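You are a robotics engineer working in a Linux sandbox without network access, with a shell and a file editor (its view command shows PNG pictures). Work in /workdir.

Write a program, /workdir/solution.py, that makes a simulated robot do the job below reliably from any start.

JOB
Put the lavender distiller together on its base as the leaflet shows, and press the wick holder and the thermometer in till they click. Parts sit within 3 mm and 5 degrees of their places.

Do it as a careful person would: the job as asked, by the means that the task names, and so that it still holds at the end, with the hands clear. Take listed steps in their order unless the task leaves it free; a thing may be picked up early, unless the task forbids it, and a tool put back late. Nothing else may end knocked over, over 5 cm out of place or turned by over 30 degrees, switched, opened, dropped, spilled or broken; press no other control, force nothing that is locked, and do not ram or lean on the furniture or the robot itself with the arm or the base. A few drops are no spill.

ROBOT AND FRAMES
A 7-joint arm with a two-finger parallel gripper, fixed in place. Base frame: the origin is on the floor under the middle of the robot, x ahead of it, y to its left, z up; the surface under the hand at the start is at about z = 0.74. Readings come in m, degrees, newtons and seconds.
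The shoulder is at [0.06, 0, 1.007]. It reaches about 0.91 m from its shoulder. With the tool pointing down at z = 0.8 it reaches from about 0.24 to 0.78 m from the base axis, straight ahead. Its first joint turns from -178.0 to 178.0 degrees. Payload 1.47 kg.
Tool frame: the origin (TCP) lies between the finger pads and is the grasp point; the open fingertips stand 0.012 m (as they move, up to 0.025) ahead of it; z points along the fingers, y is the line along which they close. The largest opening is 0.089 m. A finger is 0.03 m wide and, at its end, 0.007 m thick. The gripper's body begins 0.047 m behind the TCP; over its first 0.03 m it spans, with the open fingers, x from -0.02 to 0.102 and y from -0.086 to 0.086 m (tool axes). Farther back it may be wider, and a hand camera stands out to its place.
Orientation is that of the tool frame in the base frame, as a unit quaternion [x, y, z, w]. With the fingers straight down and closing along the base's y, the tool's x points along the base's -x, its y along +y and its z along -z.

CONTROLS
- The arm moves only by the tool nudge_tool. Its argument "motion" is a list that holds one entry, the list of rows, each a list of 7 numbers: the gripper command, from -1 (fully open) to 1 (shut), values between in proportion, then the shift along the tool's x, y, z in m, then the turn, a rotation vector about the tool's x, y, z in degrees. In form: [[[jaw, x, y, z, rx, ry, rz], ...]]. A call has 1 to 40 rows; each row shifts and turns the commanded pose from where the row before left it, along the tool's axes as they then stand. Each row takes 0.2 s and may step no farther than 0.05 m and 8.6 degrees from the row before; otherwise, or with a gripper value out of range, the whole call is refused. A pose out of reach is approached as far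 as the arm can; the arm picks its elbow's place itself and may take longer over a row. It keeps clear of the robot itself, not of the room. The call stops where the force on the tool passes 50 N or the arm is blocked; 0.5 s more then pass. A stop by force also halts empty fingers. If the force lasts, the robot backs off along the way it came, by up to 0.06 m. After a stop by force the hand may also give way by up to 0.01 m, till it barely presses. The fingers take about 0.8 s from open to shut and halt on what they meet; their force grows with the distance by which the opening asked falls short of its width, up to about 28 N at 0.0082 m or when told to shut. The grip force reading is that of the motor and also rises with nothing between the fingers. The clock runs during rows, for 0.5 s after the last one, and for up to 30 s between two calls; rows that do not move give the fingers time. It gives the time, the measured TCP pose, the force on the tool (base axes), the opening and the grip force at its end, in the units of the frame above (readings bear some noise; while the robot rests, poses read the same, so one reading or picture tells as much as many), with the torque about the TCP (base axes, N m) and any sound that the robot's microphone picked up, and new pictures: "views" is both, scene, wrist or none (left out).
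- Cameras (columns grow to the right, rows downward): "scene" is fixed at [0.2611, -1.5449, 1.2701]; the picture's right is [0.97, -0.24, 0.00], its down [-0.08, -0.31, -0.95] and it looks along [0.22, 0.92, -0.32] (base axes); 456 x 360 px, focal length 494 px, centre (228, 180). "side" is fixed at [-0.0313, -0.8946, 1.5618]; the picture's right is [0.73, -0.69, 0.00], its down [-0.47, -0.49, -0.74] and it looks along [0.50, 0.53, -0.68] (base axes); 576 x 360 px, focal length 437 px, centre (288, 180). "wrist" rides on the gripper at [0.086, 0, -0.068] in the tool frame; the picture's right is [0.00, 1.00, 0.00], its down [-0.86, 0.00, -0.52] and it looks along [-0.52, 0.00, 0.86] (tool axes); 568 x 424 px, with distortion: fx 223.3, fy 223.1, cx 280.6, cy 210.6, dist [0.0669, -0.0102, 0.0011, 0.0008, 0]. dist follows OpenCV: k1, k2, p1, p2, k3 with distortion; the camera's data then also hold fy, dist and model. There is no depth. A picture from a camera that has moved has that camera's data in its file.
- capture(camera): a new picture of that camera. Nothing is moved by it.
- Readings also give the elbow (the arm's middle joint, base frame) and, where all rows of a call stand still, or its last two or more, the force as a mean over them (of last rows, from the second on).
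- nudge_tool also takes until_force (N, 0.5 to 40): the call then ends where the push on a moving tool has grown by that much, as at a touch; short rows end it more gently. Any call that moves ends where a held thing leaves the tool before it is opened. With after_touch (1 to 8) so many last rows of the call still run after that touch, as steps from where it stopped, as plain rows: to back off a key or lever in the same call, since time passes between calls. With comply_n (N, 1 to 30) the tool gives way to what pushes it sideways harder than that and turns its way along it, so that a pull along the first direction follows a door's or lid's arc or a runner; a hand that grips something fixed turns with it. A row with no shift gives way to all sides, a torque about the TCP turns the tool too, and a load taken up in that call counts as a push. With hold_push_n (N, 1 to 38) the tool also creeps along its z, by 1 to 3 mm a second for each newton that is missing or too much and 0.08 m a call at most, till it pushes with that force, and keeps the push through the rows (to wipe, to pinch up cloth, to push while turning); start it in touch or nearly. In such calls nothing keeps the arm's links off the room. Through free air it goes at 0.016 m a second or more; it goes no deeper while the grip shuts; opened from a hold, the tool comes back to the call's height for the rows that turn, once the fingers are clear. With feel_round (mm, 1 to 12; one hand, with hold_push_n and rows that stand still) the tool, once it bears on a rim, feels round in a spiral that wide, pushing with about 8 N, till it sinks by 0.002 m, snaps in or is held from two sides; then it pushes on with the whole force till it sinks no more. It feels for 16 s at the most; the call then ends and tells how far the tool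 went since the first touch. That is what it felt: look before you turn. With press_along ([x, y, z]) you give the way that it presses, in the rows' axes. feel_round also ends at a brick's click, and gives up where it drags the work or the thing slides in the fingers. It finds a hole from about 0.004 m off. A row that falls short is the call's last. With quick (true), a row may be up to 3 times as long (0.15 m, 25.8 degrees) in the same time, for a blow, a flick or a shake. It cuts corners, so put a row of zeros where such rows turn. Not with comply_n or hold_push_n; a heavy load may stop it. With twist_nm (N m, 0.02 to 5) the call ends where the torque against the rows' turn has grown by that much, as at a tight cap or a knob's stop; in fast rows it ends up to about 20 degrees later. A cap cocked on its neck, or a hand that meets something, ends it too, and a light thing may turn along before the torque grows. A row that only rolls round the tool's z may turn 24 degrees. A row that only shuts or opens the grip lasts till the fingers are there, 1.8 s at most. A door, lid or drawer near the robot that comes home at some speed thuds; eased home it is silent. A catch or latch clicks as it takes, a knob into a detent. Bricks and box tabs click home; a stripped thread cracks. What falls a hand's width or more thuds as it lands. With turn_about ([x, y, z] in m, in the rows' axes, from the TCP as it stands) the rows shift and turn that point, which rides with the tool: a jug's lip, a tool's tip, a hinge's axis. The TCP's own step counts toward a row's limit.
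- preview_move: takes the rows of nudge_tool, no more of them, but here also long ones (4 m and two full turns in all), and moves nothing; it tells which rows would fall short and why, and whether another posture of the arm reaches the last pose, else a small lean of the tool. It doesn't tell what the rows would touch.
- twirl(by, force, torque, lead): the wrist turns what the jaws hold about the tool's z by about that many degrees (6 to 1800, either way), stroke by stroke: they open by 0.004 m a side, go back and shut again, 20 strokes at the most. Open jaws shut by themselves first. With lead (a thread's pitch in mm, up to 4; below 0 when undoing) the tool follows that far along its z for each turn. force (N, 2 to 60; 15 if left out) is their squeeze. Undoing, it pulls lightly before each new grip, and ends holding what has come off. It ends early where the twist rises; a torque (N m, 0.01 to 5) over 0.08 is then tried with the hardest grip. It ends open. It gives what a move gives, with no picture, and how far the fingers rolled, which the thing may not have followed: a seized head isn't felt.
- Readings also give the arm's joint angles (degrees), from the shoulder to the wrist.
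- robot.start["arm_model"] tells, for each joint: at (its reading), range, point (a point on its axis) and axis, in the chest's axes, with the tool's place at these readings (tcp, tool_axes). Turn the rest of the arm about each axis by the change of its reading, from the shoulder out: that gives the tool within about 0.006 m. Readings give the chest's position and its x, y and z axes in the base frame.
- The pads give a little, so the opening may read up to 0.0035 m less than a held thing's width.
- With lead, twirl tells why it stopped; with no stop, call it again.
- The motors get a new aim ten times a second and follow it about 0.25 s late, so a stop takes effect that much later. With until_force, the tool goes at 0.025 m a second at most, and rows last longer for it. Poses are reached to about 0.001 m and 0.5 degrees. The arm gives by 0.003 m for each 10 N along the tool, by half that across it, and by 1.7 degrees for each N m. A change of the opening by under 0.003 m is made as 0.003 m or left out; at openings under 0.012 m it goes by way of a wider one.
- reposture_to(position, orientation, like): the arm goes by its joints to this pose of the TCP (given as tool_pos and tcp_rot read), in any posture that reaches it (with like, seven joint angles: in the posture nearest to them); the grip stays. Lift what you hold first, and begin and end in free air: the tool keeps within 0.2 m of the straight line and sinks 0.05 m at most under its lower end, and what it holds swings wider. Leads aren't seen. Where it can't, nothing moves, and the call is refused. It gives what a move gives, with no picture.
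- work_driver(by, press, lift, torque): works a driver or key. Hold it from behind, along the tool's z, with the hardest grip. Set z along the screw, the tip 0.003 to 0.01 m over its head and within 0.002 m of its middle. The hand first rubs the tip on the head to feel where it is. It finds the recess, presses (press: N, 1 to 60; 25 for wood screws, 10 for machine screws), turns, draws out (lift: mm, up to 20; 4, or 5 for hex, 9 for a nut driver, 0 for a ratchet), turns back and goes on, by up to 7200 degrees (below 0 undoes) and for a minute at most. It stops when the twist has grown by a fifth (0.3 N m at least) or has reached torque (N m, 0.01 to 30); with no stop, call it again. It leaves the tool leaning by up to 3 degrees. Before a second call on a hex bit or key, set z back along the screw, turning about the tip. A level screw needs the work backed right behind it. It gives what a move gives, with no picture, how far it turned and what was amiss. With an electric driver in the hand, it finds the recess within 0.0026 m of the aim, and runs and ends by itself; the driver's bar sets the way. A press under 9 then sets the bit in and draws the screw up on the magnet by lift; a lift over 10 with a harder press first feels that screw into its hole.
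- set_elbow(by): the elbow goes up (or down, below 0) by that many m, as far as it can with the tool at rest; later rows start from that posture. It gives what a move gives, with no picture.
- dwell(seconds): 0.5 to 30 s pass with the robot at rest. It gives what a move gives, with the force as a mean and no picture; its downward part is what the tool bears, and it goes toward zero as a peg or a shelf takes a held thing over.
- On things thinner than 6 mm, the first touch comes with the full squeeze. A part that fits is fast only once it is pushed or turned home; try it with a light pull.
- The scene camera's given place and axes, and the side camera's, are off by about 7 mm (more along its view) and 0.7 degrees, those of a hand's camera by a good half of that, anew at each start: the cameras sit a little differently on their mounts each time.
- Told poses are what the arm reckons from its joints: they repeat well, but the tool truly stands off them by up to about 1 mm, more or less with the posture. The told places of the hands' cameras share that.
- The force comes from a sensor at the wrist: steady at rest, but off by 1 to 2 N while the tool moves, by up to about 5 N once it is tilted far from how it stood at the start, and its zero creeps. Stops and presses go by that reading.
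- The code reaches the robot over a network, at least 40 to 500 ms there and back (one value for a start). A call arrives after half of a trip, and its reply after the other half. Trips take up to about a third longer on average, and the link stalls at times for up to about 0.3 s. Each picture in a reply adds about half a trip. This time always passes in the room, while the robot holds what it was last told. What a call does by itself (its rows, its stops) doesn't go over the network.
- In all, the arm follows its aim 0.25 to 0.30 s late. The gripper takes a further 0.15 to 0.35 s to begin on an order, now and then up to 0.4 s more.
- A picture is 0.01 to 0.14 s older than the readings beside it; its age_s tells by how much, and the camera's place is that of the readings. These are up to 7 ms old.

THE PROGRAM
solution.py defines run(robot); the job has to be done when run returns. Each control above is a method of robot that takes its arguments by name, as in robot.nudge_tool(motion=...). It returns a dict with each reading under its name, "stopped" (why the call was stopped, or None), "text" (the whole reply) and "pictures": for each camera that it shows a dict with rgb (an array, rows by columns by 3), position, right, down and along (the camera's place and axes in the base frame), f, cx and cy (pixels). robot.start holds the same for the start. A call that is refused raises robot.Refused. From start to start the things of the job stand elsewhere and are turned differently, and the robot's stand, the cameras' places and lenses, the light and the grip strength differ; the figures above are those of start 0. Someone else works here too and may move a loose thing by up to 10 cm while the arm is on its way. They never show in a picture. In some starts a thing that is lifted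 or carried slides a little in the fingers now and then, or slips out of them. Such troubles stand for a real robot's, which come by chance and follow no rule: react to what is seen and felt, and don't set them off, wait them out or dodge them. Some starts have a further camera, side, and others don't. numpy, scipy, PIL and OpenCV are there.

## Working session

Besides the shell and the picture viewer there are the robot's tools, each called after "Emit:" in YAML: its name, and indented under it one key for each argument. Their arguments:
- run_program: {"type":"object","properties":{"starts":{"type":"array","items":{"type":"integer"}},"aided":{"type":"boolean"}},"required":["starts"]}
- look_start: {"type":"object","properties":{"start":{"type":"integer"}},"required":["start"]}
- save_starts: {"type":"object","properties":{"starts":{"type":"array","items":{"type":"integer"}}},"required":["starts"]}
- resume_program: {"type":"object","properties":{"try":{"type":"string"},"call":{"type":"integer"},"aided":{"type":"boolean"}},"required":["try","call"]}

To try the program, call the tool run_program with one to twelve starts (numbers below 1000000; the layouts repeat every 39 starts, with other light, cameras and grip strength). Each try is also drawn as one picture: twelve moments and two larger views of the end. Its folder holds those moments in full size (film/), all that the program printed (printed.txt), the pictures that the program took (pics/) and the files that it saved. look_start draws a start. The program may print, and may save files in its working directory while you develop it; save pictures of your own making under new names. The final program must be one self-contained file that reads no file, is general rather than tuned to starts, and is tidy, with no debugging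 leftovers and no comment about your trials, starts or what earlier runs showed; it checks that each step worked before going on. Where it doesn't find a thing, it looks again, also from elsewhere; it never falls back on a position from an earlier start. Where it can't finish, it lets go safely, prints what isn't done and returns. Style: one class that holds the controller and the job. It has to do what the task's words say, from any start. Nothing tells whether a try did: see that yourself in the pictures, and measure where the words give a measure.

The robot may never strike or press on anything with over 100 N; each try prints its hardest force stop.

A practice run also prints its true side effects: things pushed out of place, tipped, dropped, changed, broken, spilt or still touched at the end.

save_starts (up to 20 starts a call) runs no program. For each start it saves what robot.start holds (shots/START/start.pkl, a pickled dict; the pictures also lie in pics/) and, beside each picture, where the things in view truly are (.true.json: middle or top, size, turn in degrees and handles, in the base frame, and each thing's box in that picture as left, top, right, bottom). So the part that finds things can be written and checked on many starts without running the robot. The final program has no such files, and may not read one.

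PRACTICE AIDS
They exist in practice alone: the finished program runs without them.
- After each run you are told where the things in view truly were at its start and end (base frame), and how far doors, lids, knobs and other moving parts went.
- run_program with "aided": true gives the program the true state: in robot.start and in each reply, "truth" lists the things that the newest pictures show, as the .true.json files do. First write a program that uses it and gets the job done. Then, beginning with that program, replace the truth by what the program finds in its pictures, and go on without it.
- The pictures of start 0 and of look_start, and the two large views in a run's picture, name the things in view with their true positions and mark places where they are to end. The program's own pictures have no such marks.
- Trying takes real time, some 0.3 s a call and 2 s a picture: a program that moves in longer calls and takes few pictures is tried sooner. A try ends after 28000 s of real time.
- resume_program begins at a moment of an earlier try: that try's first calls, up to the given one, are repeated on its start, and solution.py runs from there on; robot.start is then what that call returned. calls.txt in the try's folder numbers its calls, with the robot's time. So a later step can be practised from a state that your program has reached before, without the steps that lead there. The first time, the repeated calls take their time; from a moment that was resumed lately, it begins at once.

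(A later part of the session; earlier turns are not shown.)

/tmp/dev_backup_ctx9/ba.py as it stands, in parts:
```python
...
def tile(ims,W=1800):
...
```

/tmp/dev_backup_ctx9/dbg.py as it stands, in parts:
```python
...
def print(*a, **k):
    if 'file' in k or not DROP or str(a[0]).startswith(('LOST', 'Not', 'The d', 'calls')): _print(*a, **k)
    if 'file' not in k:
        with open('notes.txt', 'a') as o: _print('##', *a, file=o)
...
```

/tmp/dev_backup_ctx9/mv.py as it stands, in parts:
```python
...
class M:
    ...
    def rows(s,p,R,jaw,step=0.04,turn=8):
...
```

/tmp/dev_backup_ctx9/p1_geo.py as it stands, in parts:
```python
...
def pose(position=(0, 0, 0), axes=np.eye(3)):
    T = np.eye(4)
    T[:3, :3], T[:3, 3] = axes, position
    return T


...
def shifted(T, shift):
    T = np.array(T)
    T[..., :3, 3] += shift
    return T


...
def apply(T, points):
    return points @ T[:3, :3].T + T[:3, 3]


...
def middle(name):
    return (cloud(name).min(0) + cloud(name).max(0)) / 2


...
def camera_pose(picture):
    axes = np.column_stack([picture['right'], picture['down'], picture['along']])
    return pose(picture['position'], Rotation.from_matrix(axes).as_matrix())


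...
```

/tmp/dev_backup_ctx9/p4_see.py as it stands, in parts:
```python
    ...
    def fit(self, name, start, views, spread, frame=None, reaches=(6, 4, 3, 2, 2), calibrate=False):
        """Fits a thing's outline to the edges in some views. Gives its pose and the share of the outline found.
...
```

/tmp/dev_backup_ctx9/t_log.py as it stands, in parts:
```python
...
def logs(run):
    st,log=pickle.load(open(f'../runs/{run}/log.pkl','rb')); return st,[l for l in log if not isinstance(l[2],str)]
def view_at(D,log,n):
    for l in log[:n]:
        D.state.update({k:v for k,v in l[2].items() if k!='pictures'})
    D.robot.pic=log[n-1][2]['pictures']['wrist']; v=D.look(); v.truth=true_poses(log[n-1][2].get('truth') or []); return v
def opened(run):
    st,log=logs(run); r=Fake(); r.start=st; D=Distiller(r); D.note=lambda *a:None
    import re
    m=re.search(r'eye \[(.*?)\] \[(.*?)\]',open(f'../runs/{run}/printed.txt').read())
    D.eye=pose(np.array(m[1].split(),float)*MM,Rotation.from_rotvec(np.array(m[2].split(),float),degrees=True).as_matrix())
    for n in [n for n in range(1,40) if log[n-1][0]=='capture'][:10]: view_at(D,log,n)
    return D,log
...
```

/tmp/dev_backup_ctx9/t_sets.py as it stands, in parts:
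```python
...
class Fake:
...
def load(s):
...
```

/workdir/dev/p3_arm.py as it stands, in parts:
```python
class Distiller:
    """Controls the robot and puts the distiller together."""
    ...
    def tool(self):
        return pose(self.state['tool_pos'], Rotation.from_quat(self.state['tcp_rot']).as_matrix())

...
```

```bash
cd /workdir/dev; cat t_fing2.py t_log.py t_load.py t_ov3.py t_end.py dbg.py; ls ../runs
```

```text
exec(open('t_log.py').read().split("if __name__")[0])
run=sys.argv[1]; D,log=opened(run); notes,eye,ground=pickle.load(open(f'../runs/{run}/notes.pkl','rb')); D.eye=eye
ims=[]
for n in map(int,sys.argv[2].split(',')):
    v=view_at(D,log,n); w=D.state['gripper_width']; im=cv2.resize(v.picture['rgb'][190:370,220:340,::-1],None,fx=2.5,fy=2.5,interpolation=cv2.INTER_CUBIC)
    im=np.uint8(255*(im/255.)**.6); M=inv(D.mount)@inv(v.tool)@v.told
    print(n,w,M[:3,3]*1e3,Rotation.from_matrix(M[:3,:3]).as_rotvec(degrees=True),[x[3][0][:3,3]*1e3 for x in notes if x[0]==n and x[1]=='load'])
    for side in (-1,1):
        for x in (-.015,.015):
            edge=spaced((x,side*w/2,tip(w)-.03),(x,side*w/2,tip(w)),.002)
            for u in (project(D.lens,apply(inv(D.mount@D.eye),edge))-[220,190]+.5)*2.5: cv2.circle(im,tuple(u.astype(int)),1,(0,0,255),-1)
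    cv2.putText(im,str(n),(4,14),0,.5,(0,0,255)); ims.append(im)
cv2.imwrite('/tmp/o.png',np.hstack(ims))
exec(open('t_sets.py').read())
np.set_printoptions(precision=1,suppress=True,linewidth=200)
def logs(run):
    st,log=pickle.load(open(f'../runs/{run}/log.pkl','rb')); return st,[l for l in log if not isinstance(l[2],str)]
def view_at(D,log,n):
    for l in log[:n]:
        D.state.update({k:v for k,v in l[2].items() if k!='pictures'})
    D.robot.pic=log[n-1][2]['pictures']['wrist']; v=D.look(); v.truth=true_poses(log[n-1][2].get('truth') or []); return v
def opened(run):
    st,log=logs(run); r=Fake(); r.start=st; D=Distiller(r); D.note=lambda *a:None
    import re
    m=re.search(r'eye \[(.*?)\] \[(.*?)\]',open(f'../runs/{run}/printed.txt').read())
    D.eye=pose(np.array(m[1].split(),float)*MM,Rotation.from_rotvec(np.array(m[2].split(),float),degrees=True).as_matrix())
    for n in [n for n in range(1,40) if log[n-1][0]=='capture'][:10]: view_at(D,log,n)
    return D,log
if __name__=='__main__' and 't_log' in sys.argv[0]:
    ims=[]; cache={}
    for a in sys.argv[1:]:
        run,ns=a.split(':'); log=logs(run)[1]
        for n in map(int,ns.split(',')):
            im=log[n-1][2]['pictures']['wrist']['rgb'][110:370,150:410,::-1]; im=cv2.resize(im,(400,400),interpolation=cv2.INTER_CUBIC); cv2.putText(im,f'{run[4:]}:{n}',(4,14),0,.5,(0,0,255)); ims.append(im)
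    ims+=[ims[0]*0]*(-len(ims)%4)
    cv2.imwrite('/tmp/o.png',np.vstack([np.hstack(ims[i:i+4]) for i in range(0,len(ims),4)]))
exec(open('t_log.py').read().split("if __name__")[0])
only=os.environ.get('N')
for run in sys.argv[1:]:
    D,log=opened(run); notes,eye,ground=pickle.load(open(f'../runs/{run}/notes.pkl','rb')); D.eye=eye; D.ground=ground; last=None
    for n,what,name,a,at in notes:
        if what=='plan': last=None
        if what!='load' or only and name not in only: continue
        D.load,D.held,D.grasp,D.at=name,a[0] if last is None else last,a[5],dict(at); v=view_at(D,log,n); q=[]
        D.note=lambda w,_,*b: q.append('%s %.2f/%.2f'%(w,b[2],b[4] if w=='load' else b[3]))
        t=time.process_time(); s=D.check_load(v); last=D.held; T=v.tool@D.held; tr=v.truth.get(name)
        if len(q)>1 or only: print(run[4:],n,name,*q,'slide %.1f'%(s*1e3),*(['err',(apply(T,middle(name))-apply(tr,middle(name)))*1e3@v.tool[:3,:3],'tilt %.1f/%.1f'%(angle(T[:3,2],UP),angle(tr[:3,2],UP))] if tr is not None else []),'%.1fs'%(time.process_time()-t))
exec(open('t_log.py').read().split("if __name__")[0])
# usage: name RUN n1,n2 ; overlays the believed pose from notes.pkl
name,run,ns=sys.argv[1:4]; ims=[]
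D,log=opened(run); notes,eye,ground=pickle.load(open(f'../runs/{run}/notes.pkl','rb')); D.eye=eye
for n in map(int,ns.split(',')):
    v=view_at(D,log,n); m=[x for x in notes if x[0]<=n and x[2]==name][-1]
    T=v.tool@m[3][1] if m[1]=='load' else m[4][name]; D.at={}
    p,_=D.visible_outline(name,T,v); px=project(D.lens,apply(inv(v.told@D.eye)@T,p))
    c=project(D.lens,apply(inv(v.told@D.eye)@T,middle(name))).astype(int); R=int(os.environ.get('R',80)); x0,y0=np.clip(c-R,0,D.lens.size-2*R)
    im=cv2.resize(v.picture['rgb'][y0:y0+2*R,x0:x0+2*R,::-1],(300,300),interpolation=cv2.INTER_CUBIC); im2=im.copy()
    for u in (px-[x0,y0]+.5)*150/R: cv2.circle(im2,tuple(u.astype(int)),1,(0,0,255),-1)
    cv2.putText(im,f'{run[4:]}:{n}',(4,14),0,.5,(0,0,255)); ims.append(np.vstack([im,im2]))
cv2.imwrite('/tmp/o.png',np.hstack(ims))
"""t_end.py RUNGLOB... : end offsets of each part (mm) from its place on the base / on its bearer"""
import pickle,sys,glob,numpy as np
exec(open('t_truth.py').read().split('def true_poses')[0])
X={'burner':-75,'flask':75,'wick holder':-75,'funnel':75,'pot':-75,'stand':75,'sieve':-75,'bucket':75,'column':-75,'worm':75,'basket':-75,'lid':75,'helmet':-75,'swan neck':0,'thermometer':25.5}
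Z={'burner':770,'flask':784,'wick holder':789,'funnel':815,'pot':848,'stand':807,'sieve':889,'bucket':891,'column':918,'worm':896,'basket':934,'lid':935,'helmet':980,'swan neck':994,'thermometer':1046}
P={'wick holder':'burner','funnel':'flask','sieve':'pot','bucket':'stand','column':'pot','worm':'bucket','basket':'column','lid':'bucket','helmet':'column','swan neck':'helmet','thermometer':'swan neck'}
def offsets(tr):
    b=tr['base']; a=np.radians(b['yaw']); ex=np.array([np.cos(a),np.sin(a)])
    return {n:(np.array(tr[n]['centre'][:2])-b['centre'][:2])*1e3-X[n]*ex for n in X if n in tr}
if __name__=='__main__':
    A={n:[] for n in X}; B={n:[] for n in X}; RAD={n:[] for n in X}
    print(' '*14+' '.join('%5s'%n[:5] for n in X))
    for d in [d for g in sys.argv[1:] for d in sorted(glob.glob('/workdir/runs/'+g))]:
        try:
            if 'assembled' not in open(d+'/printed.txt').read(): continue
            st,L=pickle.load(open(d+'/log.pkl','rb'))
        except FileNotFoundError: continue
        tr={}
        for e in L:
            if isinstance(e[2],dict):
                for t in e[2].get('truth') or []:
                    if t['name'] in NAMES: tr[NAMES[t['name']]]=t
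        o=offsets(tr); out=np.array(tr['base']['centre'][:2])-[.06,0]; out/=np.linalg.norm(out)
        print('%-13s'%d.split('/')[-1],' '.join('%5.1f'%np.linalg.norm(o[n]) for n in X),'tilt',max(tr[n]['tilt'] for n in X),'dz',max(abs(round(tr[n]['centre'][2]*1e3-Z[n])) for n in X), 'swan yaw',(tr['swan neck']['yaw']-tr['base']['yaw']+180)%360-180)
        for n in X:
            if np.linalg.norm(o[n])<10:
                A[n].append(np.linalg.norm(o[n])); B[n].append(np.linalg.norm(o[n]-o.get(P.get(n),0))); RAD[n].append([o[n]@out,o[n]@[-out[1],out[0]]])
    print('%-13s'%'rms base',' '.join('%5.1f'%np.sqrt(np.mean(np.square(A[n]))) for n in X))
    print('%-13s'%'max base',' '.join('%5.1f'%np.max(A[n]) for n in X))
    print('%-13s'%'rms parent',' '.join('%5.1f'%np.sqrt(np.mean(np.square(B[n]))) for n in X))
    print('%-13s'%'max parent',' '.join('%5.1f'%np.max(B[n]) for n in X))
    print('%-13s'%'mean outward',' '.join('%5.1f'%np.mean(RAD[n],0)[0] for n in X))
    print('%-13s'%'mean left',' '.join('%5.1f'%np.mean(RAD[n],0)[1] for n in X))


# ======================= development wrapper =======================
import pickle, time, os, traceback
np.set_printoptions(precision=1, suppress=True, linewidth=200)
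DROP = {}; SALT = 0
class Tap:
    def __init__(s, robot):
        s.r = robot; s.start = robot.start; s.Refused = robot.Refused; s.n = 0; s.log = []; s.truth = {}; s.pics = 0; s.notes = []
        s.see(robot.start)
    def see(s, r):
        for t in r.get('truth') or []: s.truth[t['name']] = t
    def __getattr__(s, name):
        def f(**kw):
            t = time.time()
            try: r = getattr(s.r, name)(**kw)
            except s.Refused as e:
                s.log.append((name, kw, str(e))); raise
            s.n += 1; s.see(r); s.pics += name == 'capture'
            s.log.append((name, kw, r))
            with open('trace.txt', 'a') as o:
                o.write('%d %s t=%.1f real=%.1f p=%s w=%s F=%s q=%s %s %s\n' % (s.n, name, r.get('time', 0), time.time() - t, r.get('tool_pos'), r.get('gripper_width'), r.get('ft_force'), r.get('joint angles'), kw.get('until_force', ''), (r.get('stopped') or '')[:90] + ' ' + str(r.get('heard', ''))))
            return r
        return f
def diff(A, B):
    return (B - A)[:3, 3] * 1e3, Rotation.from_matrix(B[:3, :3] @ A[:3, :3].T).as_rotvec(degrees=True)
_print = print
def print(*a, **k):
    if 'file' in k or not DROP or str(a[0]).startswith(('LOST', 'Not', 'The d', 'calls')): _print(*a, **k)
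    if 'file' not in k:
        with open('notes.txt', 'a') as o: _print('##', *a, file=o)
class Dev(Distiller):
    drops = ()
    def note(s, what, name, *a):
        s.robot.notes.append((s.robot.n, what, name, a if what in ('load', 'placed') else None, dict(s.at) if what in ('load','plan','placed') else None))
        tr = true_poses(s.robot.truth.values()).get(name); out = [s.robot.n, what, name]
        if what == 'refine':
            out += ['moved', *diff(a[0], a[1]), 'q %.2f e %.1f' % (a[2], a[3])]
            if tr is not None: out += ['vs truth', (apply(a[1], middle(name)) - apply(tr, middle(name))) * 1e3]
        elif what == 'load':
            out += ['moved', diff(a[0], a[1])[0], 'q %.2f' % a[2], 'alt', *diff(a[0], a[3]), 'q %.2f' % a[4], 'SLID' if a[4] > a[2] + (.03 if name in ('stand','bucket','swan neck') else .12) else '']
            if tr is not None: out += ['vs truth', (apply(s.tool @ a[1], middle(name)) - apply(tr, middle(name))) * 1e3 @ s.tool[:3, :3], 'tilt %.1f/%.1f' % (angle((s.tool @ a[1])[:3, 2], UP), angle(tr[:3, 2], UP))]
        elif what == 'inspect': out += ['e %.1f q %.2f' % (a[0], a[1][1]), (a[1][0] - s.at[name])[:3, 3] * 1e3, a[2]]
        elif what == 'place': out += ['q %.2f e %.1f' % a[1:3], *diff(a[3], a[0])]
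        elif what == 'swung': out += [*diff(a[0], a[1]), 'q %.2f -> %.2f' % a[2:4]]
        elif what == 'width': out += ['%.1f of %.1f' % (a[0] * 1e3, a[1] * 1e3)]
        elif what == 'sink': out += [a[0] * 1e3, a[1], a[2]]
        elif what == 'press': out += [a[0], a[1] * 1e3, a[2], 'z %.4f' % a[3], a[4], 'true z', [t['foot_top_z'] for t in s.robot.truth.values() if t['name'] in ('wick holder', 'thermometer')]]
        elif what == 'guess' or what == 'found' and s.robot.n < 30: return
        elif what == 'found':
            out += ['%.0f e %.1f q %.2f' % a[1:4]]
            out += ['at', a[0][:2, 3] * 1e3, 'tilt %d' % angle(a[0][:3, 2], UP)]
            if tr is not None: out += ['vs truth', (apply(a[0], middle(name)) - apply(tr, middle(name))) * 1e3, 'tilt %d' % angle(tr[:3, 2], UP)]
        elif what == 'identify':
            f = sorted(a[0], key=lambda f: -f[0]); other = [g for g in f if angle(g[1][:3, 2], f[0][1][:3, 2]) > 20][:2]
            out += ['%.2f tilt %d off %d;' % (g[0], angle(g[1][:3, 2], UP), angle(g[1][:3, 2], tr[:3, 2]) if tr is not None else -1) for g in f[:1] + other]
        elif what == 'placed':
            out += ['free', (apply(a[1], middle(name)) - apply(a[0], middle(name))) * 1e3, 'tilt %.1f q %.2f' % (angle(a[1][:3, 2], UP), a[2])]
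            if tr is not None: out += ['true', (inv(s.at['base']) @ tr)[:3, 3] * 1e3, 'tilt', angle(tr[:3, 2], UP).round(), 'seen', (inv(s.at['base']) @ s.at[name])[:3, 3] * 1e3]
        elif what == 'plan':
            m = a[0]; out += [m.final, 'cost %.1f lean %d' % (m.grasp.cost, angle(m.perch[:3, 2], -UP)), m.posture.round()]
        else: out += list(a)
        with open('notes.txt', 'a') as o: print(*out, file=o)
    tries = None; count = None; table_mode = False; picked = False
    def advance(s, name):
        if s.tries is None:
            s.tries = dict.fromkeys(STEPS, 0); s.rng = np.random.default_rng(int(abs(s.robot.start['tool_pos'][0]) * 1e4) + SALT)
            s.drops = {n for n in STEPS if s.rng.random() < DROP.get(n, DROP.get('*', 0))}
        try: Distiller.advance(s, name)
        except Trouble as e:
            s.tries[name] += 1
            if s.tries[name] > 5: raise Lost('DBG ABORT ' + str(e))
            raise
        if s.robot.n > 1800: raise Lost('DBG ABORT calls')
    def assemble(s):
        try: Distiller.assemble(s)
        except Lost as e:
            if not DROP or 'calls' in str(e): raise
            print('LOST', e, '-> table mode'); s.table_mode = True
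            for name in s.left()[1:]:
                s.picked = False
                for k in range(8):
                    try:
                        if not s.picked: s.advance(name)
                    except Trouble as t: print(t)
                    except Lost as t: print('LOST', t); break
        except Trouble: raise
        except Exception: traceback.print_exc(); raise
    def install(s, name):
        if not s.table_mode: return Distiller.install(s, name)
        if name in s.drops: s.fall()
        s.picked = True; print('table ok', name); s.set_down(s.origin[None])
    def lower(s, target, entry):
        if s.load in s.drops: s.fall()
        return Distiller.lower(s, target, entry)
    def call(s, control, **kw):
        ok = Distiller.call(s, control, **kw)
        if s.load and s.load in s.drops and control == 'reposture_to':
            s.aim = pose(kw['position'], Rotation.from_quat(kw['orientation']).as_matrix())
            if s.rng.random() < .5: s.fall(s.rng.choice([.02, .035]))
        elif s.load and s.load in s.drops and control == 'capture' and s.rng.random() < .15: s.fall()
        return ok
    def fall(s, speed=0):
        name = s.load; s.drops.discard(name)
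        d = polar(-speed, heading(s.aim[:3, 3]) + s.rng.choice([-70, 70])); loc = d @ s.aim[:3, :3]
        jaw = 1 - 2 * min(s.grasp.width + .02, OPEN) / OPEN
        h = apply(s.tool @ s.held, cloud(name))[:, 2].min() - TABLE
        s.robot.nudge_tool(motion=[[[jaw, *map(float, loc), 0, 0, 0]] * 3 + [[jaw, 0, 0, 0, 0, 0, 0]] * 4 + [[1, 0, 0, 0, 0, 0, 0]] * 7]); s.aim = shifted(s.aim, 3 * d)
        print('DROP', name, 'n', s.robot.n, 'h %.0f' % (h * 1e3), 'speed', speed, 'at', s.aim[:2, 3] * 1e3, 'base dist %.0f' % (norm((s.aim - s.at['base'])[:2, 3]) * 1e3))
        Distiller.call(s, 'dwell', seconds=.5)
        print('DROP FAILED', name)
def run(robot):
    tap = Tap(robot); D = Dev(tap); t = time.time()
    try: D.run()
    except Exception: traceback.print_exc()
    print('calls', tap.n, 'pics', tap.pics, 'real %.0f' % (time.time() - t), 'cpu %.0f' % time.process_time(), 'sim', D.state['time'], 'eye', *diff(np.eye(4), D.eye))
    pickle.dump((robot.start, tap.log), open('log.pkl', 'wb')); pickle.dump(([n for n in tap.notes if n[4] is not None], D.eye, D.ground), open('notes.pkl', 'wb'))
002_start1
004_start0
005_start0
006_start0
007_start39
008_start0
009_start1
009_start4
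009_start8
010_start12
010_start16
010_start19
010_start22
010_start38
011_start0
012_start22
012_start24
012_start7
013_start22
013_start7
014_start22
014_start7
015_start12
015_start22
015_start24
015_start38
016_start19
016_start24
016_start26
016_start35
016_start38
016_start61
017_start2
017_start5
018_start10
018_start3
018_start6
018_start9
019_start11
019_start13
019_start14
019_start15
020_start1
020_start16
020_start17
020_start18
020_start4
020_start8
021_start1
022_start20
022_start21
022_start23
022_start25
022_start27
022_start28
022_start29
022_start40
023_start21
023_start26
023_start28
023_start30
023_start31
023_start32
023_start33
023_start34
023_start36
023_start37
024_start41
024_start42
024_start46
024_start51
024_start60
024_start64
024_start65
024_start68
024_start70
024_start71
025_start118
025_start123
025_start124
025_start129
025_start136
025_start139
025_start141
025_start144
025_start152
025_start155
026_start10
026_start11
026_start118
026_start129
026_start13
026_start139
026_start141
026_start5
026_start74
026_start9
```

```bash
cd /workdir/dev; cat > t_m.py <<'EOF'
exec(open('t_log.py').read().split("if __name__")[0])
for run in sys.argv[1:]:
    st,log=logs(run); r=Fake(); r.start=st; D=Distiller(r); rows=[]
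    for n,l in enumerate(log,1):
        prev=dict(D.state)
        D.state.update({k:v for k,v in l[2].items() if k!='pictures'})
        if l[0]=='capture':
            p=l[2]['pictures']['wrist']; M=inv(D.mount)@inv(D.tool)@camera_pose(p)
            rows.append([n,*M[:3,3]*1e3,*Rotation.from_matrix(M[:3,:3]).as_rotvec(degrees=True),*D.posture])
    a=np.array(rows); np.set_printoptions(precision=2)
    print(run,'mount',D.mount[:3,3]*1e3,'mean',a[:,1:7].mean(0),'sd',a[:,1:7].std(0),'max',np.abs(a[:,1:7]).max(0))
    if os.environ.get('V'): print(a[::int(os.environ['V'])])
EOF
export OMP_NUM_THREADS=1; python3 t_m.py 026_start10 026_start11 026_start118 026_start13 026_start139 026_start141 026_start5 026_start74 026_start9; V=5 python3 t_m.py 026_start129
```

```text
026_start10 mount [ 87.2  -0.8 -67.2] mean [ 1.5   1.08  0.44  0.04 -0.09 -0.06] sd [0.49 0.57 0.46 0.1  0.06 0.06] max [2.87 2.44 1.74 0.69 0.27 0.24]
026_start11 mount [ 86.4   0.5 -67.5] mean [-0.86 -0.49 -0.06 -0.01  0.11  0.03] sd [0.53 0.51 0.42 0.09 0.07 0.07] max [2.18 1.79 1.27 0.39 0.24 0.33]
026_start118 mount [ 87.5  -0.7 -67.3] mean [ 0.56  1.56  0.92 -0.01 -0.05 -0.05] sd [0.7  0.61 0.43 0.06 0.05 0.06] max [2.34 2.64 1.91 0.19 0.18 0.36]
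026_start13 mount [ 87.    -0.97 -67.2 ] mean [1.68 0.42 0.29 0.1  0.02 0.07] sd [0.61 0.57 0.4  0.07 0.06 0.08] max [3.35 1.94 1.37 0.3  0.23 0.4 ]
026_start139 mount [ 85.6  -0.7 -67.4] mean [ 1.19 -1.33 -0.56 -0.15 -0.09 -0.02] sd [0.5  0.56 0.44 0.07 0.06 0.05] max [2.49 2.26 1.91 0.33 0.24 0.15]
026_start141 mount [ 85.3   -0.14 -67.1 ] mean [ 0.84 -1.42 -0.85 -0.02 -0.05  0.03] sd [0.58 0.58 0.44 0.06 0.05 0.05] max [1.72 2.43 1.85 0.12 0.17 0.15]
026_start5 mount [ 87.6  -0.2 -67.3] mean [-0.17  1.43  0.85 -0.02 -0.09 -0.01] sd [0.58 0.41 0.38 0.07 0.07 0.06] max [1.85 2.21 2.76 0.14 0.27 0.16]
026_start74 mount [ 86.2  -0.5 -67.1] mean [ 1.22 -0.23 -0.26 -0.05 -0.16 -0.07] sd [0.6  0.57 0.38 0.09 0.08 0.06] max [2.64 1.84 1.25 0.24 0.29 0.2 ]
026_start9 mount [ 86.27   0.76 -67.67] mean [-0.88 -0.83 -0.08 -0.02  0.19  0.12] sd [0.58 0.41 0.36 0.09 0.09 0.06] max [2.86 1.86 1.31 0.25 0.71 0.25]
026_start129 mount [ 86.79   1.32 -67.32] mean [-1.99 -0.17  0.24 -0.06 -0.09 -0.02] sd [0.66 0.72 0.47 0.07 0.08 0.07] max [4.06 1.72 2.25 0.27 0.31 0.23]
[[  4.    -3.23   0.4    0.74  -0.08   0.    -0.05   0.2  -17.3    0.   111.6   -0.1   73.5    0.5 ]
 [ 14.    -3.01  -1.08   0.59  -0.01  -0.06  -0.13  68.7   -7.8    1.2  117.4    0.8   35.6   -0.7 ]
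 [ 25.    -2.32  -0.48   0.52  -0.11  -0.15   0.03  41.9   32.5    1.3   81.3   -0.8   56.3    0.5 ]
 [ 41.    -2.32  -0.9   -0.43  -0.06  -0.    -0.1   50.2   17.1    6.5  125.7   -2.9   37.4   -1.1 ]
 [ 60.    -1.94  -0.9    0.73  -0.11  -0.15  -0.02  56.1  -22.8    0.9  153.3    1.    24.5   -0.5 ]
 [ 73.    -2.22   0.49   0.67  -0.11  -0.09  -0.12  57.3    9.9   -3.4  119.     6.7   53.1   63.9 ]
 [ 90.    -1.85  -1.17  -0.08  -0.11  -0.11   0.03  41.5   35.7    0.7   92.4   -0.3   51.1  -17.9 ]
 [103.    -1.79  -0.79  -0.23  -0.09  -0.11   0.08  42.    36.2    0.7   84.4    1.8   27.6   -4.3 ]
 [168.    -2.7    0.37   0.41  -0.09  -0.18  -0.12  10.    56.6   -0.3   49.6    2.    43.1   -6.3 ]
 [184.    -2.26   0.2    0.    -0.03  -0.08   0.04   9.2   55.9    1.2   50.3    2.1   42.    -6.8 ]
 [198.    -0.53  -0.77  -0.2    0.03   0.02  -0.01  67.1   11.7    2.7  114.2   -6.5   56.   -64.4 ]
 [216.    -1.67  -0.7   -0.6   -0.05  -0.28  -0.12  63.9   22.9    3.4   96.8    7.4   82.6   19.8 ]
 [232.    -1.04  -0.45  -0.43   0.04  -0.12  -0.06  67.7    2.9    4.6  124.4   -0.4   52.9   -2.4 ]
 [253.    -0.6   -0.66  -0.6    0.08  -0.07   0.13  59.   -11.9    1.   141.7   -5.6   51.9  -64.2 ]
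 [269.    -2.02  -0.58  -0.02  -0.06  -0.12  -0.09  43.5   53.2   -1.7   51.8    2.2   59.2   -3.7 ]
 [285.    -1.81  -0.48  -1.03   0.05  -0.06   0.07  58.8   40.4    2.4   62.3   -1.7   69.7    0.9 ]
 [299.    -1.91  -0.54   1.25  -0.14  -0.11  -0.09  29.5   46.7    0.3   68.7   -2.9   48.5    7.3 ]
 [315.    -1.61  -0.94   0.22  -0.14  -0.14  -0.04  65.9   14.1    2.2  115.7   -5.1   34.5   11.8 ]
 [329.    -2.17  -0.87   0.45  -0.08  -0.13  -0.01  40.9   17.     1.4  105.9   -0.3   40.7   -3.  ]
 [346.    -2.05  -0.79  -0.18   0.03  -0.09   0.01  43.8   50.4    0.7   47.3    4.    67.3  -15.2 ]
 [360.    -2.41  -1.    -0.07  -0.11  -0.06  -0.01  43.2   27.4   -1.3   78.2    0.4   73.9   -3.  ]
 [376.    -2.16   0.22   0.29  -0.04  -0.14  -0.02  15.5  -22.9    3.4  145.4   -5.    33.8   13.4 ]
 [392.    -1.93  -0.82  -0.04   0.02  -0.03  -0.03  78.4   21.7    1.8  118.2   -4.5   24.1    8.9 ]
 [409.    -1.91   0.43   0.67  -0.13  -0.15   0.02   5.6   29.6   -0.1   95.3   -4.3   31.     8.6 ]
 [426.    -2.16  -0.61   0.3   -0.08  -0.09  -0.02  41.8   41.6    1.1   61.5    0.    52.7   -3.2 ]
 [443.    -2.38  -0.45   0.5   -0.01  -0.03  -0.03  44.2    5.7   -2.3  104.9    1.8   44.9   -4.5 ]
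 [457.    -2.53   1.05   0.74  -0.04   0.01   0.02   1.7   19.1   -0.6   93.4   -5.    65.1   46.7 ]
 [473.    -2.18   0.79   0.76  -0.13   0.02   0.04   4.    13.4   -0.8  104.4  -14.5   52.    55.9 ]
 [492.    -1.84  -0.74  -0.48   0.05  -0.15   0.03   4.3   28.4    0.9   81.6   -5.3   72.2  -62.4 ]
 [507.    -2.57   1.41   0.    -0.06   0.    -0.02   9.9   30.3   -1.3   88.4  -31.    62.5   71.2 ]
 [530.    -1.83  -0.53   0.62  -0.04  -0.1   -0.1   15.7   47.2    5.2   51.6   65.    94.8    9.  ]
 [550.    -2.86   0.29   0.26  -0.03  -0.01  -0.05  26.1  -10.7    0.4  146.3    4.3   20.6   -7.2 ]
 [580.    -2.26  -0.28   0.16  -0.03  -0.19  -0.08  42.1   29.1    0.6   66.3    0.6   60.1   -2.8 ]
 [628.    -2.11  -0.94   1.62  -0.27  -0.11   0.14  41.1   17.2    2.5   74.2   -0.8   63.5    0.2 ]
 [646.    -2.58   1.35  -0.28  -0.14  -0.14  -0.06  66.2   47.5    0.9   66.1  -47.2   76.8  109.8 ]
 [659.    -1.61  -0.52   0.11  -0.01  -0.07   0.12  43.8  -19.3    1.2  119.9    0.3   67.2    0.  ]
 [669.    -2.3    0.47   0.46  -0.09  -0.07   0.09  -2.3   -4.9   -2.3  120.8   -0.3   29.1    0.4 ]
 [680.    -1.36   0.74   0.78  -0.19  -0.09   0.11  36.5  -21.     0.2  150.7    0.2   50.3  119.1 ]
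 [693.    -1.01  -1.04   0.16  -0.03  -0.12   0.05 102.5   44.3    0.1   69.2  -10.1   54.4   38.6 ]
 [707.    -1.36  -0.53   0.01   0.18  -0.11  -0.08  96.6    3.4    3.4  124.8   -0.9   17.     0.6 ]
 [721.    -2.07  -0.05   0.04  -0.1   -0.12   0.04  14.4  -19.3    0.8  119.9    0.2   67.3    0.2 ]
 [731.    -2.38  -0.1    0.71  -0.14  -0.15   0.09  26.2   -4.8   -0.9  120.7   -0.2   29.2    0.4 ]
 [742.    -1.52  -0.57   0.57   0.02  -0.16  -0.03  76.    -5.     9.   120.9    1.1   29.1   -0.6 ]]
```

```bash
cd /workdir/dev; cat > t_m2.py <<'EOF'
exec(open('t_log.py').read().split("if __name__")[0])
np.set_printoptions(precision=2)
for run in sys.argv[1:]:
    st,log=logs(run); r=Fake(); r.start=st; D=Distiller(r); rows=[]; P=[]; R=[]; Q=[]; K=[]
    def add(n,p,kind):
        C=camera_pose(p); P.append(C[:3,3]-D.tool[:3,3]); R.append(D.tool[:3,:3]); Q.append([n,*D.posture,*D.tool[:3,3]*1e3]); K.append(kind)
    add(0,st['pictures']['wrist'],'start')
    for n,l in enumerate(log,1):
        D.state.update({k:v for k,v in l[2].items() if k!='pictures'})
        if l[0]=='capture': add(n,l[2]['pictures']['wrist'],log[n-2][0])
    P=np.array(P);R=np.array(R);Q=np.array(Q);K=np.array(K)
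    A=np.concatenate([R,np.tile(np.eye(3),(len(R),1,1))],2).reshape(-1,6); x=np.linalg.lstsq(A,P.ravel(),rcond=None)[0]
    res=(P.ravel()-A@x).reshape(-1,3)*1e3
    print(run,'mount',x[:3]*1e3,'world',x[3:]*1e3,'res sd',res.std(0),'start res',res[0],{k:res[K==k].std(0) for k in ('reposture_to','nudge_tool')})
    if os.environ.get('V'):
        d=(P-R@x[:3])*1e3
        for i in range(0,len(d),int(os.environ['V'])): print(K[i][:5],d[i],Q[i].round().astype(int))
EOF
export OMP_NUM_THREADS=1; python3 t_m2.py 026_start10 026_start11 026_start118 026_start13 026_start139 026_start141 026_start5 026_start74 026_start9; V=3 python3 t_m2.py 026_start129 | head -40
```

```text
026_start10 mount [ 86.6    0.05 -67.91] world [-0.42 -0.88 -0.68] res sd [0.29 0.29 0.42] start res [-0.18  0.03 -0.03] {'reposture_to': array([0.34, 0.36, 0.48]), 'nudge_tool': array([0.23, 0.21, 0.35])}
026_start11 mount [ 86.57  -0.04 -67.88] world [ 0.24  0.77 -0.52] res sd [0.3  0.27 0.38] start res [-0.07 -0.23  0.14] {'reposture_to': array([0.38, 0.34, 0.41]), 'nudge_tool': array([0.21, 0.2 , 0.33])}
026_start118 mount [ 86.52   0.03 -67.81] world [-0.91 -0.74 -0.67] res sd [0.24 0.22 0.27] start res [-0.07  0.01  0.16] {'reposture_to': array([0.29, 0.25, 0.27]), 'nudge_tool': array([0.18, 0.18, 0.25])}
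026_start13 mount [ 86.59  -0.   -67.79] world [-0.12 -1.04 -0.62] res sd [0.26 0.27 0.34] start res [-0.29  0.07  0.04] {'reposture_to': array([0.32, 0.34, 0.35]), 'nudge_tool': array([0.19, 0.22, 0.33])}
026_start139 mount [ 86.55   0.05 -67.91] world [ 0.8  -0.62 -0.68] res sd [0.19 0.24 0.27] start res [ 0.15 -0.14  0.18] {'reposture_to': array([0.21, 0.31, 0.31]), 'nudge_tool': array([0.18, 0.17, 0.21])}
026_start141 mount [ 86.55  -0.   -67.79] world [ 1.17 -0.27 -0.66] res sd [0.21 0.19 0.23] start res [ 0.08  0.12 -0.04] {'reposture_to': array([0.25, 0.21, 0.21]), 'nudge_tool': array([0.17, 0.16, 0.23])}
026_start5 mount [ 86.55   0.04 -67.7 ] world [-0.94 -0.03 -0.46] res sd [0.22 0.29 0.33] start res [-0.11 -0.21  0.06] {'reposture_to': array([0.26, 0.36, 0.39]), 'nudge_tool': array([0.18, 0.21, 0.26])}
026_start74 mount [ 86.55  -0.   -67.82] world [ 0.67 -0.83 -0.65] res sd [0.2  0.25 0.26] start res [-0.32  0.33 -0.08] {'reposture_to': array([0.21, 0.3 , 0.31]), 'nudge_tool': array([0.17, 0.19, 0.19])}
026_start9 mount [ 86.48  -0.02 -67.55] world [ 0.43  0.7  -0.16] res sd [0.29 0.32 0.33] start res [-0.21  0.08  0.28] {'reposture_to': array([0.37, 0.43, 0.34]), 'nudge_tool': array([0.2 , 0.18, 0.28])}
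026_start129 mount [ 86.54   0.03 -67.81] world [-0.    1.23 -0.67] res sd [0.4  0.32 0.38] start res [-0.26  0.06  0.19] {'reposture_to': array([0.48, 0.37, 0.37]), 'nudge_tool': array([0.24, 0.22, 0.36])}
start [-0.26  1.29 -0.49] [   0   85    8    0   92    0   80  -95  105  517 1062]
repos [ 0.82  0.65 -0.48] [   8   58  -18    2  112    0   73    0  277  378 1128]
repos [-1.08  2.09 -0.78] [  14   69   -8    1  117    1   36   -1  253  530 1104]
repos [-0.09  0.98 -0.31] [  20  -17   -8   -2  118    0   35    0  591 -192 1103]
repos [-0.33  0.87 -0.66] [  27   47   42    2   65  -11   71 -101  534  479  926]
repos [-0.13  1.3  -0.3 ] [ 39  50   6   6 119  -1  55  -3 325 403 916]
repos [-0.44  1.04 -0.6 ] [ 49  70   4   1 126 -42  55 112 313 405 914]
repos [ 0.14  1.41 -1.15] [ 60  56 -23   1 153   1  24   0 288 351 942]
repos [ 0.2   1.43 -1.52] [ 68  56 -14   0 156  -1  12   1 297 354 888]
repos [-0.16  1.45 -0.87] [ 77  57   6  -1 119   0  55  41 331 401 916]
repos [ 0.01  1.13 -1.08] [ 85  40  30   2  85  -1  65 -18 514 409 917]
repos [ 0.19  1.87 -0.86] [ 95   9  56   0  50   5  42  -8 865 142 935]
repos [ 0.53  1.25 -0.04] [103  42  36   1  84   2  28  -4 607 505 935]
nudge [-0.13  1.2  -0.32] [137  41  46   2  87   1  16  -4 607 502 823]
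nudge [ 0.12  1.   -0.7 ] [173  10  62   0  55   2  32  -7 863 143 834]
nudge [ 0.01  1.33 -0.17] [180   9  62   2  56   3  30  -8 865 146 834]
nudge [ 0.41  1.41 -0.43] [191  42  44   1  86   2  18  -5 610 507 848]
repos [-0.19  1.2  -0.8 ] [198  67  12   3 114  -6  56 -64 250 465 897]
nudge [ 0.12  1.4  -0.84] [ 208   85   24    3  136 -104   58  158  235  458  790]
nudge [-0.31  1.4  -0.53] [221  65  31   2 102   8  69  18 216 450 800]
nudge [-0.25  1.1  -0.59] [228  69  15   3 130  -1  36  -2 202 441 796]
nudge [-0.69  1.26 -1.13] [241  41  35   1  90  -1  55  -3 512 409 833]
repos [-0.13  1.29 -0.42] [253  59 -12   1 142  -6  52 -64 260 315 896]
nudge [ 0.23  1.09 -1.32] [261  58  -6   0 162   6   7  -7 258 314 806]
nudge [ 0.11  1.33 -0.55] [274  44  55  -1  56   2  54  -3 616 515 867]
nudge [ 0.14  1.47 -0.6 ] [281  59  44   1  74  -2  54   1 402 598 853]
nudge [ 0.16  1.07 -1.03] [292  44  23  -2  96   1  53  -4 511 407 922]
nudge [ 0.29  0.8  -1.75] [299  30  47   0  69  -3  48   7 700 358 878]
nudge [-0.49  0.66 -1.  ] [310  42  49   2  61   8  57 -37 580 520 895]
nudge [ 0.18  1.24 -1.05] [317  66  25   1 119  -8  20  15 279 531 797]
nudge [ 0.17  1.4  -1.07] [328  41  17   1 106   0  41  -3 510 409 936]
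nudge [-0.01  1.35 -0.55] [334  21  19   0 118  -3  28   8 600 206 854]
nudge [-0.03  1.42 -0.44] [346  44  50   1  47   4  67 -15 585 531 966]
nudge [ 0.13  0.94 -0.69] [353  55  25   1 107   0  48  10 373 460 838]
nudge [ 0.05  1.03 -0.25] [365  43  28  -1  77   0  75  -3 512 409 982]
nudge [-0.07  1.27 -0.74] [372  13 -12   5 153 -10  15  17 474 132 891]
nudge [-0.03  1.15 -0.59] [385  42  42   2  62  -1  52  -2 616 513 992]
nudge [-0.32  1.32 -0.57] [392  78  22   2 118  -4  24   9 161 569 832]
nudge [-0.07  1.28 -0.99] [404  40  14   2 100   0  50  -4 511 408 998]
```

```bash
cd /workdir/dev; cat t_sets.py; cat t_replay.py; cat > t_m3.py <<'EOF'
exec(open('t_log.py').read().split("if __name__")[0])
np.set_printoptions(precision=2)
tot={k:[] for k in 'ABC'}
for run in sys.argv[1:]:
    D,log=opened(run); notes,eye,ground=pickle.load(open(f'../runs/{run}/notes.pkl','rb')); D.eye=eye; D.ground=ground
    P=[];R=[];st={}
    for l in log:
        st.update({k:v for k,v in l[2].items() if k!='pictures'})
        if l[0]=='capture': P.append(np.array(l[2]['pictures']['wrist']['position'])-st['tool_pos']); R.append(Rotation.from_quat(st['tcp_rot']).as_matrix())
    P=np.array(P);R=np.array(R)
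    A=np.concatenate([R,np.tile(np.eye(3),(len(R),1,1))],2).reshape(-1,6); x=np.linalg.lstsq(A,P.ravel(),rcond=None)[0]
    mount=D.mount.copy(); mount[:3,3]=x[:3]; res={k:[] for k in 'ABC'}; first=False
    for n,what,name,a,at in notes:
        if what=='plan': first=True
        if what!='load' or not first: continue
        first=False
        D.load,D.held,D.grasp,D.at=name,a[0],a[5],dict(at); v=view_at(D,log,n); told=v.told; tool=v.tool
        for k in 'ABC':
            v.told={'A':told,'B':tool@mount,'C':shifted(told,-x[3:])}[k]
            start=(tool if k!='C' else v.told@inv(mount))@D.held
            frame=pose(tool[:3,3],tool[:3,:3])
            T,q=D.fit(name,start,[v],(.4,.2,.6,.3,.4,1),frame,(3,2,2)); T2,q2=D.fit(name,start,[v],(3,3,3,.3,.4,1),frame,(5,4,3,2,2))
            res[k].append([q,q2,*((apply(T2,middle(name))-apply(start,middle(name)))@tool[:3,:3]*1e3)]); tot[k].append(res[k][-1])
    print(run,'d',x[3:]*1e3,*[f'\n  {k} q %.3f free %.3f'%tuple(np.mean(res[k],0)[:2])+f' median shift {np.median(res[k],0)[2:]} mad {np.median(np.abs(np.array(res[k])-np.median(res[k],0)),0)[2:]}' for k in 'ABC'])
print({k:np.mean(tot[k],0)[:2] for k in tot})
EOF
export OMP_NUM_THREADS=1; time python3 t_m3.py 026_start129 026_start10 026_start11 026_start118 026_start13 026_start139 026_start141 026_start5 026_start74 026_start9
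```

```text
import sys,pickle,time,glob
for f in ('p1_geo.py','p2_job.py','p3_arm.py'): src=open(f).read(); exec(src) if f!='p3_arm.py' else None
import os
parts=['p3_arm.py','p4_see.py']+(['p5_find.py'] if os.path.exists('p5_find.py') else [])+['p6_do.py']
exec(''.join(open(f).read() for f in parts)); exec(open('t_truth.py').read())
from lay import truth
SETS={1:'009',4:'009',8:'009',12:'010',16:'010',19:'010',22:'010',38:'010'}
WORM={1:43,22:5,35:10}
class Fake:
    Refused=Exception
    def capture(s,camera): return dict(pictures={'wrist':s.pic},stopped=None)
def load(s):
    d=pickle.load(open(f'../shots/{s}/start.pkl','rb')); r=Fake(); r.start=d; D=Distiller(r); D.note=lambda *a:None
    S=pickle.load(open(f'../runs/{SETS[s]}_start{s}/shots.pkl','rb')); views=[]; th=dict(truth(s))
    for x in S:
        r.pic=x['pic']; D.state['tool_pos']=x['p']; D.state['tcp_rot']=Rotation.from_matrix(x['R']).as_quat(); v=D.look(); v.rgb=x['pic']['rgb']; views.append(v)
        th.update({t['name']:t for t in x['truth']})
    at=with_fixtures(true_poses(th.values()))
    if s in WORM:
        T=turn('z',WORM[s])@turn('y',90); T[:3,3]=np.array(th['copper worm']['centre'])-T[:3,:3]@[0,0,.0575]; at['worm']=T
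    if s==38:
        T=turn('z',45)@turn('y',63); T[:3,3]=np.array(th['small funnel']['centre'])-T[:3,:3]@[0,0,.0156]; at['funnel']=T
    return D,views,at
# t_replay.py RUN : re-runs the survey on the logged replies (same calls assumed)
exec(open('t_log.py').read().split("if __name__")[0])
import resource
class Replay:
    class Refused(Exception): pass
    def __init__(s,st,log): s.start=st; s.log=log; s.n=0
    def __getattr__(s,name):
        def f(**kw):
            l=s.log[s.n]; s.n+=1; assert l[0]==name,(s.n,l[0],name)
            if isinstance(l[2],str): raise s.Refused(l[2])
            return l[2]
        return f
def surveyed(run,note=lambda *a:None):
    st,log=pickle.load(open(f'../runs/{run}/log.pkl','rb')); tr={}
    log=log[:70]
    for l in log[:50]:
        if not isinstance(l[2],str): tr.update(true_poses(l[2].get('truth') or [])) if l[0]=='capture' else 0
    D=Distiller(Replay(st,log)); D.note=note; D.survey(); return D,tr
if 't_replay' in sys.argv[0]:
    for run in sys.argv[1:]:
        t=time.process_time(); D,tr=surveyed(run)
        print(run,'cpu %.0f'%(time.process_time()-t),'MB',resource.getrusage(0).ru_maxrss//1024,'missing',[n for n in STEPS if n not in D.at],
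              [(n,((apply(D.at[n],middle(n))-apply(tr[n],middle(n)))*1e3).round().tolist()) for n in STEPS if n in D.at and n in tr and norm(apply(D.at[n],middle(n))-apply(tr[n],middle(n)))>.005],flush=True)
026_start129 d [ 0.    1.23 -0.67] 
  A q 0.400 free 0.532 median shift [-0.22 -1.13  0.1 ] mad [0.65 0.42 0.8 ] 
  B q 0.471 free 0.601 median shift [-0.51 -0.87 -0.44] mad [0.87 0.25 0.65] 
  C q 0.471 free 0.600 median shift [-0.5  -0.87 -0.47] mad [0.86 0.26 0.65]
026_start10 d [-0.41 -0.88 -0.68] 
  A q 0.630 free 0.679 median shift [ 0.26  0.42 -0.13] mad [0.83 0.26 0.65] 
  B q 0.636 free 0.679 median shift [ 0.25  0.01 -0.16] mad [0.8  0.11 0.87] 
  C q 0.636 free 0.679 median shift [ 0.25  0.01 -0.16] mad [0.8  0.11 0.86]
026_start11 d [ 0.24  0.78 -0.52] 
  A q 0.639 free 0.695 median shift [-0.21 -0.06  0.48] mad [0.44 0.18 0.52] 
  B q 0.633 free 0.673 median shift [-0.12 -0.06 -0.14] mad [0.52 0.05 0.56] 
  C q 0.633 free 0.673 median shift [-0.12 -0.06 -0.14] mad [0.53 0.05 0.48]
026_start118 d [-0.91 -0.74 -0.67] 
  A q 0.581 free 0.659 median shift [-0.41 -0.23 -0.01] mad [0.69 0.37 0.68] 
  B q 0.616 free 0.659 median shift [ 0.45  0.09 -0.29] mad [0.57 0.08 0.62] 
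  C q 0.615 free 0.659 median shift [ 0.43  0.09 -0.29] mad [0.57 0.08 0.62]
026_start13 d [-0.11 -1.04 -0.62] 
  A q 0.662 free 0.734 median shift [-0.05  0.78  0.23] mad [0.55 0.36 0.59] 
  B q 0.673 free 0.710 median shift [-0.32  0.19 -0.57] mad [0.82 0.06 0.39] 
  C q 0.673 free 0.710 median shift [-0.32  0.19 -0.57] mad [0.82 0.07 0.39]
026_start139 d [ 0.8  -0.61 -0.69] 
  A q 0.649 free 0.702 median shift [ 0.14  0.4  -0.29] mad [0.72 0.29 0.49] 
  B q 0.648 free 0.706 median shift [-0.35  0.12 -0.5 ] mad [0.48 0.07 0.52] 
  C q 0.648 free 0.705 median shift [-0.35  0.12 -0.5 ] mad [0.48 0.07 0.51]
026_start141 d [ 1.17 -0.27 -0.66] 
  A q 0.599 free 0.667 median shift [0.03 0.62 0.11] mad [0.42 0.39 0.61] 
  B q 0.591 free 0.662 median shift [-0.52  0.07 -0.67] mad [0.58 0.12 0.45] 
  C q 0.590 free 0.663 median shift [-0.53  0.07 -0.66] mad [0.58 0.12 0.45]
026_start5 d [-0.94 -0.02 -0.46] 
  A q 0.635 free 0.703 median shift [-0.58 -0.5   0.09] mad [0.69 0.24 0.87] 
  B q 0.679 free 0.706 median shift [ 0.1   0.21 -0.15] mad [0.68 0.1  0.48] 
  C q 0.679 free 0.706 median shift [ 0.1   0.21 -0.15] mad [0.68 0.1  0.48]
026_start74 d [ 0.68 -0.83 -0.64] 
  A q 0.624 free 0.677 median shift [ 0.05  0.22 -0.21] mad [0.56 0.24 0.59] 
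  B q 0.612 free 0.671 median shift [ 0.01 -0.1  -0.55] mad [0.54 0.1  0.63] 
  C q 0.611 free 0.671 median shift [ 0.01 -0.1  -0.55] mad [0.55 0.11 0.62]
026_start9 d [ 0.43  0.7  -0.16] 
  A q 0.640 free 0.685 median shift [ 0.27  0.17 -0.43] mad [0.7  0.48 0.46] 
  B q 0.658 free 0.695 median shift [-0.37 -0.08 -0.32] mad [0.69 0.11 0.48] 
  C q 0.658 free 0.695 median shift [-0.38 -0.08 -0.32] mad [0.69 0.11 0.49]
{'A': array([0.6 , 0.67]), 'B': array([0.62, 0.67]), 'C': array([0.62, 0.67])}
real	1m2.798s
user	1m1.659s
sys	0m1.076s
```

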